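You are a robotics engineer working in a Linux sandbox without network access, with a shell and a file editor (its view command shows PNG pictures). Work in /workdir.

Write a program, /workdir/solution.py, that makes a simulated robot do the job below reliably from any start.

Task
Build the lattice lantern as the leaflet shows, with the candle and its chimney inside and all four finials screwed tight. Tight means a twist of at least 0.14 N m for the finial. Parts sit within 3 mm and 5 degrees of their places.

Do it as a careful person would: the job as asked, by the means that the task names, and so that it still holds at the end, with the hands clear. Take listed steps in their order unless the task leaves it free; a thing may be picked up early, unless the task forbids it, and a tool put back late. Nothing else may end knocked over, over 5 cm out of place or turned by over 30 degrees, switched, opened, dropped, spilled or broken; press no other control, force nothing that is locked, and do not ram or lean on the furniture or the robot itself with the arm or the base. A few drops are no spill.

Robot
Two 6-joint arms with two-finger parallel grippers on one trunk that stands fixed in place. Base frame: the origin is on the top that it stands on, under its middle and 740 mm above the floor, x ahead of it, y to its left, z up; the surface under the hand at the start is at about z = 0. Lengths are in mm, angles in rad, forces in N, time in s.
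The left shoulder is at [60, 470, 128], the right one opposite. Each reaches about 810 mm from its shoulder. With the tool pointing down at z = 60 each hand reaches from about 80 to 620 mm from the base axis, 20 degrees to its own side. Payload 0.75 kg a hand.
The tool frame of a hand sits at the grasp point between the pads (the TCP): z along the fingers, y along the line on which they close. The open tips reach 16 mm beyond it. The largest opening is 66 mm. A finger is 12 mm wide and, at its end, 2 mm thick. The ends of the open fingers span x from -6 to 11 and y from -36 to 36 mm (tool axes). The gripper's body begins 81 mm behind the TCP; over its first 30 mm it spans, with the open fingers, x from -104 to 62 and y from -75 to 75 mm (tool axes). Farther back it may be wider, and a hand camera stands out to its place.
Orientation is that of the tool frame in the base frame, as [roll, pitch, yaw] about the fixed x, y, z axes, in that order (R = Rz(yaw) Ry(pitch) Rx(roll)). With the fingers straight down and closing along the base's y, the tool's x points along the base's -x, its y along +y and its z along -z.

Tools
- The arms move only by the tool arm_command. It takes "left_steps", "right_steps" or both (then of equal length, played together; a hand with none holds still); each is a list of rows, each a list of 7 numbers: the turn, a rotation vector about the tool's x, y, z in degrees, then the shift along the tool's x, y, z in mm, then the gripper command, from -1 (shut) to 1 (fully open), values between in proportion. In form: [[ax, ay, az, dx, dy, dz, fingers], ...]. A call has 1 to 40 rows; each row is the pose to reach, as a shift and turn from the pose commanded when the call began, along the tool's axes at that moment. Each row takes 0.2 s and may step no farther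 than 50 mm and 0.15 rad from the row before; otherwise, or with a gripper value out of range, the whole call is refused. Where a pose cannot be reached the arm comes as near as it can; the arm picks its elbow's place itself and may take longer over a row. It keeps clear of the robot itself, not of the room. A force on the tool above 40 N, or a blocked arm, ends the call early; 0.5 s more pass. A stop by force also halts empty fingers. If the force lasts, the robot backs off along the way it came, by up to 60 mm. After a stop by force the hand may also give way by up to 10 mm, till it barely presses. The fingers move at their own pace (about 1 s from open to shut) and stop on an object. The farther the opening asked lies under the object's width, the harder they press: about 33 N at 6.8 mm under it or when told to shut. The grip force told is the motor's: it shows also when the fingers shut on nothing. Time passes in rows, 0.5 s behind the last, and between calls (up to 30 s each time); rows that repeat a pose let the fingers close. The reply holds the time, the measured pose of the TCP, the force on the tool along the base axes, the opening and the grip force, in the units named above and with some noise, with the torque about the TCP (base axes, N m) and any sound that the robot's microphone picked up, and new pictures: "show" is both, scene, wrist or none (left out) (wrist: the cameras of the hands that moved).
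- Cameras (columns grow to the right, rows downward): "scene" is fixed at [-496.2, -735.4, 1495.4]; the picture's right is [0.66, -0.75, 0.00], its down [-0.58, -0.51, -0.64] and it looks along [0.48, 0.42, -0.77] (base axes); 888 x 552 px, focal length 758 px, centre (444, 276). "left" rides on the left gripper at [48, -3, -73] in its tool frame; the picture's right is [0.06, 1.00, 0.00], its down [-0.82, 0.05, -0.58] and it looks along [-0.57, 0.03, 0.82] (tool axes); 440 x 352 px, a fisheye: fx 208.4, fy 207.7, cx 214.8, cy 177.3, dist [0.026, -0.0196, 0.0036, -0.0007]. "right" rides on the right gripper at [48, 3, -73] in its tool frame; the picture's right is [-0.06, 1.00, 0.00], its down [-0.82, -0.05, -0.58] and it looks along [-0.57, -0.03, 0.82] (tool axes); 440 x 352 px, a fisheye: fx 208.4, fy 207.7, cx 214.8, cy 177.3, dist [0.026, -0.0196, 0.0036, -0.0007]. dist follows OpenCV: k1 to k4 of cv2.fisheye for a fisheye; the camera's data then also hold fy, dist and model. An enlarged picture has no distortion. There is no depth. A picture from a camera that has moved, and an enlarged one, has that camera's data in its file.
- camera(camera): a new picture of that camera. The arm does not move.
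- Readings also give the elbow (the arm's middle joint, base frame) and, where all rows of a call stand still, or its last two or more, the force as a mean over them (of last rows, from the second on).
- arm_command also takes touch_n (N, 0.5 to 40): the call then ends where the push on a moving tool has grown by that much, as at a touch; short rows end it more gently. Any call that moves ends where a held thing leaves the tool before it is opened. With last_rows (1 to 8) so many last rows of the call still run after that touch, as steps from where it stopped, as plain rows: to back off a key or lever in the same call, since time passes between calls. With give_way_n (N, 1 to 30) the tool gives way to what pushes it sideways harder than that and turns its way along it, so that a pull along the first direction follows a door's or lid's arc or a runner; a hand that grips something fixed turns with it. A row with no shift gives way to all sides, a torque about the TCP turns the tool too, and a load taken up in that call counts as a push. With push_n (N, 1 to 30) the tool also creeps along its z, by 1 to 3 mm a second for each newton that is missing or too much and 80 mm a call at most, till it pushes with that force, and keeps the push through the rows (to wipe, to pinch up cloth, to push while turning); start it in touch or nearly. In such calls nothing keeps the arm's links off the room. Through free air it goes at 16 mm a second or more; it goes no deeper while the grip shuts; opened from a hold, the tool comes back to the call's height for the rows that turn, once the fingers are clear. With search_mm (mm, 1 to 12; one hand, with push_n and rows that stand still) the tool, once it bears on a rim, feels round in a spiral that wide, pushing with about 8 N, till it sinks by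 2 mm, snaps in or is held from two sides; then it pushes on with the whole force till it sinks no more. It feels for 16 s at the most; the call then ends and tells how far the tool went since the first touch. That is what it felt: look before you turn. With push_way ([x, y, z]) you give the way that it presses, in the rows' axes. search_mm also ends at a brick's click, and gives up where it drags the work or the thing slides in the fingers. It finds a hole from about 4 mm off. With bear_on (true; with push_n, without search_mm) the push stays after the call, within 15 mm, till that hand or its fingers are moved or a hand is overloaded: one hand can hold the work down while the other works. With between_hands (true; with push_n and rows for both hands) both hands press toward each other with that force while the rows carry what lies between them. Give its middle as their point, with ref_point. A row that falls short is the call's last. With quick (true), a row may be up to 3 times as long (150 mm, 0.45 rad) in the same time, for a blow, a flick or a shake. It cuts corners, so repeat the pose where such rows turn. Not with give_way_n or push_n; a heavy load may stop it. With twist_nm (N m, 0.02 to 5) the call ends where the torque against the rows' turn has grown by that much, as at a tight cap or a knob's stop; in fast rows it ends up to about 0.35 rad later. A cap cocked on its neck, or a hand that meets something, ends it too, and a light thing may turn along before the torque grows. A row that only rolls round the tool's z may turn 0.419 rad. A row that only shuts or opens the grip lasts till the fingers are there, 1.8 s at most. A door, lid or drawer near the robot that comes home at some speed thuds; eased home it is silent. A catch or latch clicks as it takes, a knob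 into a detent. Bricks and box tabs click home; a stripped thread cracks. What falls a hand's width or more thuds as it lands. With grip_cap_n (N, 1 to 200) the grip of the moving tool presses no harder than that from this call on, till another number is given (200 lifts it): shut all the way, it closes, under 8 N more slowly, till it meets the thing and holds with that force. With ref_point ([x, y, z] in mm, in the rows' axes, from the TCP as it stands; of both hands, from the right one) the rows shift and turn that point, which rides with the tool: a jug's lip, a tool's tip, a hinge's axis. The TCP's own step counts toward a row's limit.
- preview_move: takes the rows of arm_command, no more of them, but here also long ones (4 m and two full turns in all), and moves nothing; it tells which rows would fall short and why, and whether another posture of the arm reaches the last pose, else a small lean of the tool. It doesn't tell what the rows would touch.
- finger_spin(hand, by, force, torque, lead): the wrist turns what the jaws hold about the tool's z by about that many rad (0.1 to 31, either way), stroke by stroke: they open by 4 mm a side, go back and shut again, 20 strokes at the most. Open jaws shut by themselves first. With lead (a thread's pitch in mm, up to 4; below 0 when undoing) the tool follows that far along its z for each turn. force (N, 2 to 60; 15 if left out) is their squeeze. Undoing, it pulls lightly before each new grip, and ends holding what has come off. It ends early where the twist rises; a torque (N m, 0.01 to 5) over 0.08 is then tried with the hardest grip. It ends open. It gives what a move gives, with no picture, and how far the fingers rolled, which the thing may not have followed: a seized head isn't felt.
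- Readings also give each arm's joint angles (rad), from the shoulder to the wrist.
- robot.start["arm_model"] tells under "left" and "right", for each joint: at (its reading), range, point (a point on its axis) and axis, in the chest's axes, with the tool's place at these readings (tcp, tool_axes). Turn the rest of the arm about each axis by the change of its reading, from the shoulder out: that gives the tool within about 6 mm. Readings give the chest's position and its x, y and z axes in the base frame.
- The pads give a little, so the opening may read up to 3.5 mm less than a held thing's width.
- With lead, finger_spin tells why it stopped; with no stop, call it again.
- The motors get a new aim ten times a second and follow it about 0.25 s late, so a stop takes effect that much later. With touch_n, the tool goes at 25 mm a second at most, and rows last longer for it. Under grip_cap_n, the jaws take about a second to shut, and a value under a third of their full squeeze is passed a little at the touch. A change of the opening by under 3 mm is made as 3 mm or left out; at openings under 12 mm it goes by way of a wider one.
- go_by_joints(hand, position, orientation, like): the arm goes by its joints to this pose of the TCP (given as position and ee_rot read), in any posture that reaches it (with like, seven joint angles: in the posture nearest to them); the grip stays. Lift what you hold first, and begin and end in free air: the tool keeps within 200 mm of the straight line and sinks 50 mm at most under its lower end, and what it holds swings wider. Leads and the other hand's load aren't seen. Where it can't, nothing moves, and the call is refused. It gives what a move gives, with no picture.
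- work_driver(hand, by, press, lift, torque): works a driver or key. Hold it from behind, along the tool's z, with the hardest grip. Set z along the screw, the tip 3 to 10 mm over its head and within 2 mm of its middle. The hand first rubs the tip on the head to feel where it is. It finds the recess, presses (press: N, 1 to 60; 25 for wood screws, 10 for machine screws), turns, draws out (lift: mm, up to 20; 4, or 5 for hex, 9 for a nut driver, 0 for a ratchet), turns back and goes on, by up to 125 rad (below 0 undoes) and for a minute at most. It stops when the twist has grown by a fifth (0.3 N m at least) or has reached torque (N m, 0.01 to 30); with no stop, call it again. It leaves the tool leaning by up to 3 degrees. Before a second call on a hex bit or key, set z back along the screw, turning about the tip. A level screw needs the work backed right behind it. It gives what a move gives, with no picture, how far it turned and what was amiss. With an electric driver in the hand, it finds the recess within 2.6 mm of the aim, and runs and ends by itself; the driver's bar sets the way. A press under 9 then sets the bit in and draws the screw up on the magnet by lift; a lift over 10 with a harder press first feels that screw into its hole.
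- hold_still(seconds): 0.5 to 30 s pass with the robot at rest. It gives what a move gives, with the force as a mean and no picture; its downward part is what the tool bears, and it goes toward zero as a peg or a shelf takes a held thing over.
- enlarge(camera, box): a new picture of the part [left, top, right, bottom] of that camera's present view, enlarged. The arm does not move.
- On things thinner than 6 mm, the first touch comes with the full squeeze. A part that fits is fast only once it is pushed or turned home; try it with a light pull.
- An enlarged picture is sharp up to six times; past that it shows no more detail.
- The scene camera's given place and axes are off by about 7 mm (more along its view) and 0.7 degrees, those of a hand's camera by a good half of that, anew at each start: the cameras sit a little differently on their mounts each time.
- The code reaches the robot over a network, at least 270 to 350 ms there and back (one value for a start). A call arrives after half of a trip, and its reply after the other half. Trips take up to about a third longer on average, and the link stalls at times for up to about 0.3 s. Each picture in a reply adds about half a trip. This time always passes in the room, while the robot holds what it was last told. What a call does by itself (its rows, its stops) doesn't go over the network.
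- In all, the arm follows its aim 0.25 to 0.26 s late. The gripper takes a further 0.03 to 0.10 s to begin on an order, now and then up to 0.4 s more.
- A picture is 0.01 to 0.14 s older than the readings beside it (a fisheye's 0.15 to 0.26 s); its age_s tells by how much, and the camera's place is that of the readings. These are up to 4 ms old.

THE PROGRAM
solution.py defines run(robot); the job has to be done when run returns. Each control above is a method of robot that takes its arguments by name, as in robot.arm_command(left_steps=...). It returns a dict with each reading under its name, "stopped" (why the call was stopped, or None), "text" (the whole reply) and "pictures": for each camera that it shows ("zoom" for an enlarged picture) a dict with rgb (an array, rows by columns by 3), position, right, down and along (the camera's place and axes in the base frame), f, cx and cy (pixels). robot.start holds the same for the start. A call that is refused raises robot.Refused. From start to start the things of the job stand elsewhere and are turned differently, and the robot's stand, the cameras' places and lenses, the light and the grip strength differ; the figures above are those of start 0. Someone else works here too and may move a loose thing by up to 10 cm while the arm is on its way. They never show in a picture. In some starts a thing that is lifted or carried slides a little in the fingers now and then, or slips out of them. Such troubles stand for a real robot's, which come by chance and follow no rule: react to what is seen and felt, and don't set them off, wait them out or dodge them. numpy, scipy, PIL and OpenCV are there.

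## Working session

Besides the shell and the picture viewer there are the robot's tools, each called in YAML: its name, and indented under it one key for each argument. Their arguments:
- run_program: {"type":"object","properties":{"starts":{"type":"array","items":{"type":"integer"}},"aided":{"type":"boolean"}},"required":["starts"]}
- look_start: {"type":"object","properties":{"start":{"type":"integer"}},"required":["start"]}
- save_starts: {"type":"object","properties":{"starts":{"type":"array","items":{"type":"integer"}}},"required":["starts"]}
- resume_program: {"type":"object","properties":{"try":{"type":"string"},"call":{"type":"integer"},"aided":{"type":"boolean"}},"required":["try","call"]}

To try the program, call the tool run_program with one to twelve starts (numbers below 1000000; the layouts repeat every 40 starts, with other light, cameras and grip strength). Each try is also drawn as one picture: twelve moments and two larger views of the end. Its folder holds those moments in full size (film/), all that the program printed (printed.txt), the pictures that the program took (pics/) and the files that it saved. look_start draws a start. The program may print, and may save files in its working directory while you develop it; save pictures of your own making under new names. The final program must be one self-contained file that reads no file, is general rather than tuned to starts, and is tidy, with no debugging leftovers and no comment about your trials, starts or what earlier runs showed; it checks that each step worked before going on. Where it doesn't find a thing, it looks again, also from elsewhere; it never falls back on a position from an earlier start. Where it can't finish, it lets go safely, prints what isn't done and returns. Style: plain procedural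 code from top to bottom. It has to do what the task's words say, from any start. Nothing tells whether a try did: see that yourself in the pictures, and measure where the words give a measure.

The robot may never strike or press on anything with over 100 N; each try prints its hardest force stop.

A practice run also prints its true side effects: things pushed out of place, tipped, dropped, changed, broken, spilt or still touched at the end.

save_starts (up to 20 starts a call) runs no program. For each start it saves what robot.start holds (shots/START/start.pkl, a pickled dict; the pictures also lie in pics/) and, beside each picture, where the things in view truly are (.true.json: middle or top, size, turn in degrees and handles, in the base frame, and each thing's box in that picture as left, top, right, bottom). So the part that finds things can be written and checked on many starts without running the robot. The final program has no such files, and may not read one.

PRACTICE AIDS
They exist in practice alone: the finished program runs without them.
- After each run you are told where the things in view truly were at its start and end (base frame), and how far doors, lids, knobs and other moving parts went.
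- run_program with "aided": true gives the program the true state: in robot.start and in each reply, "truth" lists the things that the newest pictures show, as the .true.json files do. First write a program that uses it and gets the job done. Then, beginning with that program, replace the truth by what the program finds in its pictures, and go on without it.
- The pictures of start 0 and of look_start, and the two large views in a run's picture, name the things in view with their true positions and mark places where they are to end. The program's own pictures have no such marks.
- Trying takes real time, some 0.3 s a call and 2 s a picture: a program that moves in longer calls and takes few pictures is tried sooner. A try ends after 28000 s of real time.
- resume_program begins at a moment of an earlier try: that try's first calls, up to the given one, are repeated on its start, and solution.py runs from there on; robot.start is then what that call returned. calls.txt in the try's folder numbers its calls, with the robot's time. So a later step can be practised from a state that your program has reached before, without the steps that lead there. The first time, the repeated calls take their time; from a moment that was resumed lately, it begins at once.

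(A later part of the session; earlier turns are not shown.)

```bash
cd /workdir && cat src/h_handle.py
```

```text
# ---------------------------------------------------------------- taking things and putting them in place

def miss(hand, T, point):
    """How far a point (tool frame) is from where it would be with the tool at T."""
    return difference(T @ pose(point), tool_pose(hand) @ pose(point))


def steer(hand, T, point, within, tries=5):
    for _ in range(tries):
        if length(miss(hand, T, point) * (1, 1, 0.2, 20, 20, 40)) < within:
            break
        servo(hand, T, point)


def squeeze(plan):
    set_fingers(plan["hand"], 0, PARTS[plan["thing"]["kind"]]["squeeze"])
    if not min(plan["width"] - 4.5, 0.55 * plan["width"]) < ARMS[plan["hand"]]["width"] < plan["width"] + 4:
        raise Setback(f"the fingers missed the {plan['thing']['kind']}")


def close_in(hand, tool):
    """Lower the open fingers to the pose tool."""
    move_straight(hand, shift(z=18) @ tool)
    steer(hand, shift(z=16) @ tool, PAD, 1.5, 3)
    move_straight(hand, shift(z=1) @ tool, 6)
    steer(hand, tool, PAD, 0.7, 3)


def grasp(plan):
    hand, thing = plan["hand"], plan["thing"]
    arm, kind = ARMS[hand], thing["kind"]
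    park(OTHER[hand])
    thing["T"] = plan["start"]
    travel(hand, posture(hand, shift(z=LIFT) @ thing["T"] @ plan["grip"]), min(66.0, plan["width"] + 14.0))
    spread = [2, 2, 0.5, 0.015, 0.015, 0.04] if lean_of(thing["T"]) < 0.1 else [2, 2, 1, 0.04, 0.04, 0.05]
    refit(look_at(around(thing, 15), (hand, "scene")), [thing], [freedom([thing], spread)], (7, 2.5, 1.5))
    if thing["support"] < 0.3 or not (is_sure(thing) or "checked" in thing or kind == "rod"):
        raise Setback(f"the {kind} is not where it was")
    close_in(hand, thing["T"] @ plan["grip"])
    squeeze(plan)
    arm.update(held=thing, grasp=inverse(tool_pose(hand)) @ thing["T"])
    plan["start"] = thing["T"]


def rise(hand, height):
    """Go straight up by that height, or by as much of it as is in reach."""
    while height > 10 and reach(hand, shift(z=height) @ tool_pose(hand), 0.05) is None:
        height -= 10
    move_straight(hand, shift(z=height) @ tool_pose(hand), 8)


def let_go(plan, height=LIFT):
    arm = ARMS[plan["hand"]]
    arm["held"] = None
    relax(plan["hand"])
    set_fingers(plan["hand"], arm["opening"] or max(plan["width"], arm["width"]) + 8)
    rise(plan["hand"], height)


def set_down(plan, T):
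    """Bring the held thing to the pose T on the table or in its rack."""
    hand, over = plan["hand"], LIFT if plan["thing"]["kind"] == "post" else 22
    tool = shift(z=2.5 if lean_of(T) > 1 else 0) @ T @ inverse(ARMS[hand]["grasp"])
    travel(hand, posture(hand, shift(z=LIFT) @ tool))
    for _ in range(6):
        move_straight(hand, shift(z=over) @ tool, 8)
        steer(hand, shift(z=over - 2) @ tool, ARMS[hand]["grasp"][:3, 3], 1, 3)
        move_straight(hand, tool, 3)
        if miss(hand, tool, PAD)[2] > -10:
            break
    steer(hand, tool, PAD, 0.3, 1)


def check_place(hand, thing):
    """Look how a thing has come to rest under the hand, and search for it where it is not there."""
    found = pin_down(thing, look_at(around(thing, 35), (hand, "scene")))
    thing.update(T=found["T"], checked=True)
    if not is_sure(found) or (thing["kind"] == "candle" and lean_of(thing["T"]) > 1):
        rise(hand, 100)
        find_again(thing)


def locate(views, thing, spread, about=None, axes=None):
    """Fit the lantern and then a thing at it to the same views, so that the one is known closely against the other."""
    base = CELL["base"]
    lantern = [base] + [other for other in all_but(thing) if "seat" in other]
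    marks = [base] + [other for other in lantern if other["kind"] in GUIDES.values()]
    if refit(views, marks, [freedom(lantern, [1.5, 1.5, 0, 0, 0, 0.015])], (6,)) < 0.3:
        cast_about(look_at(around(base, 60), CAMERAS), marks, lantern, [15, 15, 0, 0, 0, 0.12], base["T"][:3, 3])
    frees = ([freedom(lantern, [1, 1, 0, 0, 0, 0.01])] + unsure(views)
             + [freedom([mark], [0.15, 0.15, 0, 0.001, 0.001, 0.004]) for mark in marks[1:]])
    fit(views, marks, THINGS, frees, (2.5,))
    free = freedom([thing], spread, about, axes)
    fit(views, [thing], THINGS, [free], (4 * max(spread), 2.5))
    fit(views, [thing] + marks, THINGS, [free] + frees, (1.5,))


def measure(hand, seat, slip):
    """Find where the held thing lies in the fingers, and where the lantern is."""
    thing, tool = ARMS[hand]["held"], tool_pose(hand)
    views = look_at(np.vstack([around(thing, 12), ball(apply(place_of(seat), (0, 0, seat["entry"] - 10)), 45)]), CAMERAS)
    locate(views, thing, slip * np.array([1, 0.4, 1, 0.008, 0.025, 0.008]), apply(tool, PAD), tool[:3, :3])
    if not is_sure(thing):
        cast_about(views, [thing], [thing], [4, 1, 4, 0.03, 0.25, 0.03], apply(tool, PAD), tool[:3, :3])
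    if thing["support"] < 0.3:
        raise Setback(f"the {thing['kind']} is not to be made out in the fingers")
    ARMS[hand]["grasp"] = inverse(tool) @ thing["T"]


SEATS = [{"kind": kind, "T": T, "entry": entry, "depth": depth, "hover": hover} for kind, entry, depth, hover, places in (
    ("cup", 4, 4, 130, [shift(z=22)]), ("candle", 8, 8, 90, [shift(z=26)]), ("chimney", 14, 9, 85, [shift(z=26)]),
    ("post", 146, 9, 162, [shift(x, y, 16) for y in (-52, 52) for x in (52, -52)]),
    ("panel", 119, 9, 145, [turn(z=k * np.pi / 2) @ shift(0, -52, 22) for k in (0, 1, 3, 2)]),
    ("frame", 21, 9, 38, [shift(z=141)]), ("finial", 9, 4.5, 26, [shift(x, y, 153) for x, y in RODS]),
    ("hood", 6, 6, 50, [shift(z=147)])) for T in places]
GUIDES = {"candle": "cup", "chimney": "cup", "panel": "post", "hood": "frame"}


def place_of(seat):
    """Where a part belongs, given the play of the parts that guide it."""
    T = CELL["base"]["T"] @ seat["T"]
    guides = [thing for thing in THINGS if "seat" in thing and thing["kind"] == GUIDES.get(seat["kind"])
              and length(difference(thing["T"], T)[:2]) < 60]
    tops = [apply(guide["T"] - CELL["base"]["T"] @ guide["seat"]["T"], UP * SHAPES[guide["kind"]]["corners"].max(0))
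            for guide in guides]
    return shift(*np.mean(tops, 0)[:2]) @ T if guides else T


def tool_over(hand, seat, height):
    return place_of(seat) @ shift(z=height) @ inverse(ARMS[hand]["grasp"])


def height_over(thing, seat):
    return thing["T"][2, 3] - place_of(seat)[2, 3]


def has_entered(thing, seat):
    return (height_over(thing, seat) < seat["entry"] - seat["depth"] / 2 and lean_of(thing["T"]) < 0.09
            and length(difference(thing["T"], place_of(seat))[:2]) < 6)


def sway(hand, T, sizes):
    """Press towards T while the hand sways to and fro through it, in ever new directions."""
    command = commands_for(hand, [posture(hand, T)])[0]
    k = np.arange(24)[:, None]
    swings = np.sin(np.pi * k / 23) * np.cos([1.0, 1.0, 0, 0.9, 0.9, 0.7] * k) * np.cos(0.3 * k - np.pi / 2 * np.arange(6))
    send(hand, [nudged(command, swing * sizes) for swing in swings])


def enter(hand, seat, drop):
    """Start the held thing into its seat, and look whether it has gone in or has only moved in the fingers."""
    arm, thing, entry, depth = ARMS[hand], ARMS[hand]["held"], seat["entry"], seat["depth"]
    for _ in range(8):
        if gap(arm_parts(hand, posture(hand, tool_over(hand, seat, drop)))[2:], surroundings(thing)[0]) < -3:
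            raise Setback(f"the {thing['kind']} has moved too far in the fingers")
        move_straight(hand, tool_over(hand, seat, entry + 7), 8)
        measure(hand, seat, 1)
        foot = arm["grasp"][:3, 3]
        steer(hand, tool_over(hand, seat, entry + 3), foot, 0.6)
        for height in (entry, entry - 2, entry - 4, entry - depth, entry - depth):
            if height_over(thing, seat) > max(height, entry - 0.75 * depth):
                servo(hand, tool_over(hand, seat, max(height, height_over(thing, seat) - 4)), foot, 0.8)
        for size in (2, 3):
            if not has_entered(thing, seat):
                goal = tool_over(hand, seat, entry - 6)
                sway(hand, shift(*0.5 * miss(hand, goal, foot)[:2]) @ goal, np.array([size, size, 0, 0, 0, 0.01]))
        measure(hand, seat, 2)
        if has_entered(thing, seat):
            return
        move_straight(hand, shift(z=entry + 14 - height_over(thing, seat)) @ tool_pose(hand), 8)
    raise Setback(f"the {seat['kind']} does not go in")


def push_home(hand, seat, drop):
    arm, kind = ARMS[hand], seat["kind"]
    if height_over(arm["held"], seat) > drop + 30:
        set_fingers(hand, 0, 4)
        while height_over(arm["held"], seat) > drop + 12:
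            before = height_over(arm["held"], seat)
            move_straight(hand, tool_over(hand, seat, max(drop + 8, before - 30)), 5)
            if height_over(arm["held"], seat) > before - 2:
                raise Setback(f"the {kind} sticks")
    move_straight(hand, tool_over(hand, seat, drop - 1), 4)
    if not drop and height_over(arm["held"], seat) > 1:
        sway(hand, tool_over(hand, seat, -2), np.array([1.5, 1.5, 0, 0.015, 0.015, 0.04]))


def jog(seat):
    """Shake a post low down between half open fingers, so that it drops from the rim into its pocket."""
    post, foot = seat["part"], {"kind": "post foot", "T": place_of(seat) @ shift(z=6)}
    plan = best_of(takings(foot, surroundings(post)))
    hand, grip = plan["hand"], inverse(place_of(seat)) @ plan["start"] @ plan["grip"]
    seat["hand"] = hand
    park(OTHER[hand])
    travel(hand, posture(hand, shift(z=80) @ place_of(seat) @ grip), 36)
    locate(look_at(around(post, 30), (hand, "scene")), post, [1, 1, 1, 0.01, 0.01, 0.03], middle_of(post))
    tool, corners = place_of(seat) @ grip, [(0, 0), (4, 4), (-4, -4), (0, 0), (4, -4), (-4, 4), (0, 0)]
    close_in(hand, tool)
    set_fingers(hand, 25)
    follow(hand, [posture(hand, shift(*spot) @ tool) for a, b in zip(corners, corners[1:]) for spot in np.linspace(a, b, 7)])
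    set_fingers(hand, 36)
    rise(hand, 70)


def roll(hand, angle, stride, **options):
    """Roll the wrist to that angle."""
    by = angle - ARMS[hand]["joints"][5]
    send(hand, [ARMS[hand]["command"] @ turn(z=a) for a in np.linspace(0, by, 2 + int(abs(by) / stride))[1:]], **options)


def tighten(hand):
    """Roll the wrist on by one stroke. Tells whether the finial stops it, and then stands well over the twist asked for."""
    try:
        roll(hand, 2.75, 0.14, twist_nm=0.2)
    except Setback:
        for _ in range(6):
            send(hand, [ARMS[hand]["command"] @ turn(z=angle) for angle in (0.01, 0.02, 0.02)])
            if ARMS[hand]["twist"] > 0.24:
                return True
    return False


def screw(plan):
    """Turn a finial down stroke by stroke, and centre the hand on it anew for each one."""
    hand, seat, finial = plan["hand"], plan["seat"], plan["thing"]
    ARMS[hand]["held"] = None
    relax(hand)
    park(OTHER[hand])
    for stroke in range(12):
        seat["tight"] = tighten(hand)
        if seat["tight"]:
            return
        set_fingers(hand, 34)
        if ARMS[hand]["adrift"]:
            fix_command(hand)
        if tool_pose(hand)[2, 3] < place_of(seat)[2, 3] + 17.5:
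            rise(hand, 8)
        roll(hand, -2.8, 0.4)
        finial["T"] = place_of(seat) @ shift(z=max(0, 4 - 0.7 * stroke))
        locate(look_at(ball(finial["T"][:3, 3], 60), (hand, "scene")), finial, [0.3, 0.3, 1.5, 0, 0, 0])
        upright = turn(z=np.arctan2(*tool_pose(hand)[1::-1, 0])) @ turn(x=np.pi)
        steer(hand, pose(apply(place_of(seat), (0, 0, 20.5))) @ upright, (0, 0, 12), 0.6, 4)
        squeeze(plan)
    raise Setback("the finial does not get tight")


def insert(plan):
    """Take a part to its seat, or take hold again of one that is not yet home."""
    hand, thing, seat = plan["hand"], plan["thing"], plan["seat"]
    seat["T"] = seat["T"] @ inverse(place_of(seat)) @ plan["end"]
    grasp(plan)
    if "part" not in seat:
        rise(hand, LIFT)
        postures = [posture(hand, tool_over(hand, seat, z)) for z in (seat["entry"], plan["drop"], seat["hover"])]
        travel(hand, postures[-1])
        watch(OTHER[hand], apply(place_of(seat), (0, 0, seat["entry"] + 5)), postures)
        measure(hand, seat, 2.5)
        enter(hand, seat, plan["drop"])
        seat["part"], thing["seat"] = thing, seat
    if seat["kind"] == "finial":
        screw(plan)
    else:
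        push_home(hand, seat, plan["drop"])
    let_go(plan, LIFT if seat["entry"] > 100 else max(LIFT, seat["hover"]))


def is_seated(seat, hand):
    """Look whether the part that the hand has let go sits in its seat."""
    thing = seat["part"]
    if ARMS[OTHER[hand]]["parked"]:
        watch(OTHER[hand], apply(place_of(seat), (0, 0, seat["entry"] + 5)), [ARMS[hand]["joints"]])
    views, results = look_at(around(thing, 30), CAMERAS), []
    for T in (place_of(seat) @ shift(z=2), thing["T"]):
        thing["T"] = T
        locate(views, thing, [1, 1, 3, 0.015, 0.015, 0.06], middle_of(thing))
        results.append((thing["support"], inverse(place_of(seat)) @ thing["T"]))
    support, offset = max(results, key=lambda result: result[0])
    thing.update(T=place_of(seat) @ offset, support=support)
    if not is_sure(thing):
        cast_about(views, [thing], [thing], [5, 5, 5, 0.15, 0.15, 0.1], middle_of(thing))
    offset, period = inverse(place_of(seat)) @ thing["T"], 2 * np.pi / PARTS[seat["kind"]]["turns"]
    twisted = period > 1 and abs((yaw_of(offset) + period / 2) % period - period / 2) > 0.06
    if thing["support"] < 0.3:
        find_again(thing)
    elif length(offset[:2, 3]) < 2.3 and offset[2, 3] < 1.8 and lean_of(offset) < 0.045 and not twisted:
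        return seat.get("tight", seat["kind"] != "finial")
    elif seat["kind"] not in ("post", "panel", "frame", "finial") or not has_entered(thing, seat):
        del thing["seat"], seat["part"]
    return False
```

```bash
cd /workdir && cat src/i_job.py && cat tools/hooks.py
```

```text
# ---------------------------------------------------------------- the job

def loose_things(*kinds):
    return [thing for thing in THINGS if thing["kind"] in kinds and "seat" not in thing]


def plans_for(seat):
    """Ways to get on with a seat: a move straight to it or, failing that, to a spot from where it can go on."""
    kind, goal = seat["kind"], place_of(seat)
    tilts = (0, {"finial": 0, "panel": 90}.get(kind, 70))
    if "part" in seat:
        period = 2 * np.pi / PARTS[kind]["turns"]
        return [dict(way, seat=seat, drop=0, end=goal @ turn(z=round(yaw_of(inverse(goal) @ way["start"]) / period) * period))
                for way in takings(seat["part"], surroundings(seat["part"]), tilts)]
    hands = [hand for hand in HANDS if SIDE[hand] * seat["T"][1, 3] > -10]
    loose = sorted(loose_things(kind), key=lambda thing: -SIDE[hands[0]] * thing["T"][1, 3])
    drops = (0, 10, 20, 30) if kind in ("post", "panel") else (0,)
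    plans = ranked([dict(plan, seat=seat) for thing in loose for solids in [surroundings(thing)]
                    for plan in moves(takings(thing, solids, tilts), goal, solids, seat["hover"], drops)])
    for thing in loose if kind != "panel" else ():
        plans = plans or moves_aside(thing, hands) or plans_to_free(thing)
    return plans


def plans_to_free(thing):
    """Ways to move a thing to any open place, or else to move away a neighbour that is in the way of that."""
    plans = moves_aside(thing, HANDS) or (moves_aside(thing, HANDS, True) if lean_of(thing["T"]) > 1 else [])
    for other in loose_things(*MOVABLE) if not plans and not takings(thing, surroundings(thing)) else ():
        if not plans and takings(thing, surroundings(thing, other)):
            plans = moves_aside(other, HANDS, lean_of(other["T"]) > 1)
    return plans


def carry_out(plans):
    plan = CELL["under way"] = best_of(plans)
    if "seat" in plan:
        plan["seat"]["hand"] = plan["hand"]
        insert(plan)
    else:
        grasp(plan)
        rise(plan["hand"], LIFT)
        set_down(plan, plan["end"])
        let_go(plan)
    del CELL["under way"]
    if "seat" not in plan:
        check_place(plan["hand"], plan["thing"])


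def recover():
    """After a move that broke off: put back what is still held, draw back, and find out where the part is."""
    if "under way" not in CELL:
        return
    plan = CELL["under way"]
    hand, thing, seat = plan["hand"], plan["thing"], plan.get("seat")
    if ARMS[hand]["adrift"]:
        fix_command(hand)
    held = ARMS[hand]["held"] and ARMS[hand]["width"] > plan["width"] / 2 and thing["kind"] != "rod"
    FAILED.append(plan["end" if held else "start"] @ plan["grip"])
    over = seat and length(difference(thing["T"], place_of(seat))[:2]) < 10
    if over and (not held or has_entered(thing, seat)):
        seat["part"], thing["seat"] = thing, seat
    if held and "seat" not in thing:
        set_down(plan, plan["start"])
    del CELL["under way"]
    let_go(plan, 130 if "seat" in thing and seat["T"][2, 3] + seat["entry"] < 100 else LIFT)
    if "seat" not in thing and thing["kind"] != "rod":
        check_place(hand, thing)


def persist(step, tries):
    """Repeat a step till it reports that it is done."""
    for _ in range(tries):
        try:
            recover()
            if step():
                return
        except (Setback, CELL["robot"].Refused) as setback:
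            print(f"Trying again: {setback}.")
    raise Setback("it did not work in many tries")


def fill(seat):
    """One move towards filling a seat. Tells whether it is filled."""
    if "part" in seat and is_seated(seat, seat["hand"]):
        return True
    if "part" in seat and seat["kind"] == "post":
        jog(seat)
    elif plans := plans_for(seat):
        carry_out(plans)
    else:
        THINGS[:] = all_but(*loose_things(seat["kind"]))
        look_for([seat["kind"]], [WORK_AREA])
    return False


HOME = np.array([283.0, 2.0])
MOVABLE = ("cup", "candle", "chimney", "hood", "finial")


def in_the_way(thing):
    """Whether a thing lies where the lantern is to stand, or could not be taken beside it."""
    built = {"kind": "lantern" if thing["kind"] in ("finial", "hood") else "base", "T": shift(*HOME, 12)}
    fixtures = [other for other in THINGS if other["kind"] not in RESTS]
    return gap([thing], bodies([built])) < 12 or not takings(thing, solids_of(fixtures + [built]))


def pull_towards(goal):
    """Pull the base by one of its rods, where that brings it nearer to the goal and square. Tells whether it did."""
    base, finials = CELL["base"], loose_things("finial")
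    solids, pulls = surroundings(base, *finials)[1], [(base["T"], None)]
    for (x, y), angle in product(RODS, np.radians([0, -22, 22, -45, 45])):
        way = apply(turn(z=angle), unit((x, y, 0)))
        for distance in range(5, 35 if angle else 100, 5):
            T = base["T"] @ pose((x, y, 0) + distance * way) @ turn(z=distance * np.sin(angle) / 225) @ shift(-x, -y)
            if gap([dict(base, T=T)], solids) < min(7, gap([base], solids)):
                break
            pulls.append((T, shift(x, y)))

    def cost(T, corner):
        crowding = sum(max(0, 95 - np.abs(apply(inverse(T), middle_of(finial))).max()) for finial in finials)
        effort = 0 if corner is None else 1.5 + 0.3 * CELL["pulls"] ** 2
        return length(T[:2, 3] - goal) ** 2 / 30 + 500 * yaw_of(T) ** 2 + crowding ** 2 / 14 + effort

    T, corner = min(pulls, key=lambda option: cost(*option))
    if corner is not None:
        pull({"kind": "rod", "T": base["T"] @ corner}, shift(*((T - base["T"]) @ corner)[:2, 3]))
    return corner is not None


def draw_near():
    """One move towards having the base where both hands reach all of it. Tells whether it is there."""
    base, blockers = CELL["base"], [thing for thing in loose_things(*MOVABLE) if in_the_way(thing)]
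    for thing in blockers:
        if plans := plans_to_free(thing):
            carry_out(plans)
            return False
    for thing in blockers:
        thing["waits"] = thing.get("waits", 0) + 1
        if thing["waits"] < 4 and takings(thing, surroundings(thing, base)):
            pull_towards(base["T"][:2, 3] + 45 * unit((base["T"] - thing["T"])[:2, 3]))
            return False
    return not pull_towards(HOME)


def pull(rod, motion):
    plan = CELL["under way"] = best_of(takings(rod, surroundings()))
    base, hand, before = CELL["base"], plan["hand"], rod["T"]
    grasp(plan)
    move_straight(hand, shift(z=2) @ motion @ tool_pose(hand), 4)
    let_go(plan)
    del CELL["under way"]
    CELL["pulls"] += 1
    base["T"] = shift(*(rod["T"] - before)[:2, 3]) @ base["T"]
    free = freedom([base], [3, 3, 0, 0, 0, 0.1], rod["T"][:3, 3])
    views = look_at(around(base, 25), (hand, "scene"))
    if refit(views, [base], [free], (25, 8, 3, 1.5)) < 0.4:
        cast_about(views, [base], [base], [15, 15, 0, 0, 0, 0.12], base["T"][:3, 3])


def begin(robot):
    pictures = robot.start["pictures"]
    CELL.update(robot=robot, calls=-1, pulls=0, lenses=pictures, scene=camera_pose(pictures["scene"]))
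    for hand in HANDS:
        ARMS[hand] = {"stand": SHOULDERS[hand], "zero": np.zeros(6), "held": None, "opening": 66.0,
                      "adrift": True, "parked": False}
    take_readings(robot.start)
    for hand, arm in ARMS.items():
        arm["mount"] = arm["given mount"] = inverse(arm["read"]) @ camera_pose(pictures[hand])
    THINGS[:] = [ROOM, MARGIN, UNKNOWN]


def get_bearings():
    park_both()
    find_base()
    calibrate()
    THINGS.append(CELL["base"])
    return True


def take_stock():
    """Find the parts. Finials that are hidden now can wait till the board is clearer."""
    look_for(COUNTS, [WORK_AREA])
    return not any(missing(kind) for kind in COUNTS if kind != "finial")


def withdraw():
    park_both()
    return True


def release(hand):
    """The last resort: lower what the hand holds onto whatever is under it, and open the fingers."""
    thing = ARMS[hand]["held"]
    with suppress(Setback, CELL["robot"].Refused):
        while thing and gap(moving_parts(hand), surroundings(thing)[0]) > 4:
            move_straight(hand, shift(z=-gap(moving_parts(hand), surroundings(thing)[0])) @ tool_pose(hand), 4)
    ARMS[hand]["held"] = None
    with suppress(Setback, CELL["robot"].Refused):
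        set_fingers(hand, 66)


def run(robot):
    begin(robot)
    steps = [("finding the base", get_bearings, 3), ("finding the parts", take_stock, 3),
             ("drawing the base near", draw_near, 20)]
    steps += [(seat["kind"], partial(fill, seat), 12) for seat in SEATS]
    try:
        while steps:
            persist(*steps[0][1:])
            del steps[0]
        print("The lantern is built and its finials are tight.")
    except Setback as setback:
        print(f"Giving up: {setback}. Not done: {', '.join(step[0] for step in steps)}.")
    try:
        persist(withdraw, 4)
    except Setback:
        print("The hands could not be taken back to their rest.")
        for hand in HANDS:
            release(hand)
# ---- development hooks (never in the final program)
import pickle, time, traceback, os, resource
np.set_printoptions(suppress=True, linewidth=220, precision=2)
DEG = np.array([1, 1, 1, 57.3, 57.3, 57.3]); CAP = 4000
def log(*a):
    with open('dev.txt', 'a') as f: print(CELL.get('calls'), *a, file=f)
def dump(name, obj):
    with open(name, 'ab') as f: pickle.dump(obj, f)
def state(): return ({k: v for k, v in CELL.items() if k != 'robot'} | {'lenses': {c: dict(l, rgb=np.broadcast_to(np.uint8(0), l['rgb'].shape[:2] + (0,))) for c, l in CELL['lenses'].items()}}, ARMS, THINGS)
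def checkpoint(tag):
    log('CHECKPOINT', tag, 'cpu', round(time.process_time()), 'clock', CELL['reply']['clock'], 'MB', resource.getrusage(0).ru_maxrss // 1024); dump('states.pkl', (CELL['calls'], tag, state()))
def slim(v): return {k: x for k, x in v.items() if k not in ('rgb', 'seat', 'maps')}
def wrap(g):
    f = globals()[g.__name__]
    return lambda *a, **k: g(f, *a, **k)
ZOOMS = []; QUIET = []
@wrap
def snap(f, camera, points):
    vs = f(camera, points)
    for v in vs:
        v['call'] = CELL['calls']; v['zoom'] = len(ZOOMS); ZOOMS.append(0); dump('views.pkl', slim(v))
        dump('jpg%d.pkl' % (v['zoom'] // 100), cv2.imencode('.jpg', v['rgb'], [cv2.IMWRITE_JPEG_QUALITY, 93, cv2.IMWRITE_JPEG_SAMPLING_FACTOR, 0x111111])[1].tobytes())
    return vs
@wrap
def fit(f, views, targets, things, frees, reaches=(6, 2.5, 1.5)):
    before = [t['T'] for t in targets]; vb = [v['T'] for v in views]
    s = f(views, targets, things, frees, reaches)
    if not QUIET and (reaches[-1] < 2 or targets[0]['kind'] in ('board', 'leaflet', 'wick')):
        log(' fit', ' '.join('%s %.2f' % (t['kind'], t.get('support', 0)) for t in targets[:2]), '|', ' '.join('%s%s %.2f' % (v.get('camera', '?')[0], v.get('call'), v.get('support', 0)) for v in views[:3]), '|',
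            *[np.round(x['basis'] @ x['moved'] * DEG, 1) for x in frees[:2]])
        dump('fits.pkl', dict(call=CELL['calls'], views=[slim(v) for v in views], targets=[slim(t) for t in targets], things=[slim(t) for t in things], before=before, vb=vb))
    return s
@wrap
def take_readings(f, reply):
    r = f(reply); CELL['reply'] = {k: v for k, v in reply.items() if k not in ('pictures', 'arm_model')}
    dump('reads.pkl', dict(CELL['reply'], call=CELL['calls']))
    if reply['stopped']: log('STOPPED', reply['stopped'])
    if reply.get('sound'): log('SOUND', reply['sound'])
    if reply['clock'] > CAP: raise KeyboardInterrupt('dev time cap')
    return r
@wrap
def adjust(f, s):
    m = f(s); CELL['misfits'] = (len(m), len(s)); return m
@wrap
def servo(f, hand, T, point, *a):
    f(hand, T, point, *a); log('  servo', np.round(miss(hand, T, point)[:3], 1), 'z %.1f' % apply(tool_pose(hand), point)[2])
@wrap
def set_fingers(f, hand, *a):
    f(hand, *a); log('  fingers', hand, np.round(a, 1), ARMS[hand]['width'], CELL['reply'][hand + '_grasp_force'], 'z %.1f' % tool_pose(hand)[2, 3])
@wrap
def send(f, h, poses, **k):
    J = lambda T: joints_for(inverse(SHOULDERS[h]) @ T)
    q0, c0 = ARMS[h]['joints'], J(ARMS[h]['command'])
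    f(h, poses, **k)
    if poses: dump('moves.pkl', dict(call=CELL['calls'], hand=h, q0=q0, c0=c0, rows=[J(T) for T in poses[-4:]], n=len(poses), q1=ARMS[h]['joints'], held=ARMS[h]['held'] and ARMS[h]['held']['kind']))
@wrap
def pin_down(f, guess, views):
    QUIET.append(1); t = f(guess, views); QUIET.pop()
    vs = [v for v in views if inside(v, project(v, middle_of(t)), -20)]
    dump('pins.pkl', dict(call=CELL['calls'], views=[slim(v) for v in vs], targets=[slim(t)], things=[slim(x) for x in THINGS]))
    log('PIN', t['kind'], middle_of(t).round(), 'by', (middle_of(t) - middle_of(guess)).round(), 'lean %d sc %.2f s %.2f' % (np.degrees(lean_of(t['T'])), guess.get('score', 0), t['support']))
    return t
@wrap
def cast_about(f, views, targets, members, *a):
    T = members[0]['T']; s = targets[0].get('support', 0); QUIET.append(1); f(views, targets, members, *a); QUIET.pop()
    log('CAST', targets[0]['kind'], '%.2f -> %.2f' % (s, targets[0]['support']), np.round(difference(members[0]['T'], T) * DEG, 1))
    dump('fits.pkl', dict(call=CELL['calls'], views=[slim(v) for v in views], targets=[slim(t) for t in targets], things=[slim(t) for t in THINGS]))
@wrap
def survey(f, area):
    CELL['surveys'] = CELL.get('surveys', 0) + (area is WORK_AREA)
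    if CELL['surveys'] > 4: raise KeyboardInterrupt('dev survey cap')
    vs = f(area); dump('surveys.pkl', dict(call=CELL['calls'], area=area, views=[slim(v) for v in vs], things=[slim(x) for x in THINGS])); log('SURVEY', np.round(area).ravel()); return vs
def _wrap(name):
    f = globals()[name]
    def g(hand, T, *a, **k):
        r = f(hand, T, *a, **k); point = ARMS[hand]['grasp'][:3, 3] if ARMS[hand]['held'] else PAD
        log('  ' + name[:5], '->', np.round(miss(hand, T, point) * DEG, 1), 'z %.1f' % apply(tool_pose(hand), point)[2], 'lead', np.round(lead_of(hand) * 1000).astype(int), 'Fz %d' % CELL['reply'][hand + '_ft_force'][2])
        return r
    globals()[name] = g
_wrap('sway'); _wrap('move_straight')
@wrap
def carry_out(f, plans):
    plan = plans[0]
    log("PLAN", plan["thing"]["kind"], plan["hand"], 'tilt', plan["tilt"], 'w', plan['width'], 'drop', plan["drop"], 'merit %.0f' % plan["merit"], plan['start'][:3, 3].round(), 'lean %d' % np.degrees(lean_of(plan['start'])), 'seat' if 'seat' in plan else plan['end'][:3, 3].round())
    f(plans)
@wrap
def is_seated(f, seat, hand):
    t = seat['part']; ok = f(seat, hand); log('RESULT', t['kind'], ok, np.round(difference(inverse(place_of(seat)) @ t['T'], np.eye(4)) * DEG, 1), '%.2f' % t['support']); return ok
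@wrap
def pull(f, *a):
    f(*a); log('BASE', CELL['base']['T'][:2, 3].round(), '%.1f %.2f' % (np.degrees(yaw_of(CELL['base']['T'])), CELL['base']['support']))
@wrap
def jog(f, *a):
    log('JOG'); f(*a)
@wrap
def tighten(f, hand):
    n = CELL['calls']; r = f(hand); log('  twist', r, CELL['calls'] - n, '%.2f j %.2f' % (ARMS[hand]['twist'], ARMS[hand]['joints'][5]), 'base', CELL['base']['T'][:2, 3].round(1), '%.1f' % np.degrees(yaw_of(CELL['base']['T']))); return r
class Setback(Exception):
    def __init__(s, text):
        super().__init__(text)
        if 'torque' not in text: log('SETBACK', text); dump('states.pkl', (CELL['calls'], 'setback', state()))
@wrap
def persist(f, step, tries):
    f(step, tries); checkpoint(getattr(step, '__name__', 'seat%d' % sum('part' in s for s in SEATS)))
@wrap
def run(f, robot):
    try: f(robot)
    except BaseException: log(traceback.format_exc()); print(traceback.format_exc()[-200:]); checkpoint('end')
```

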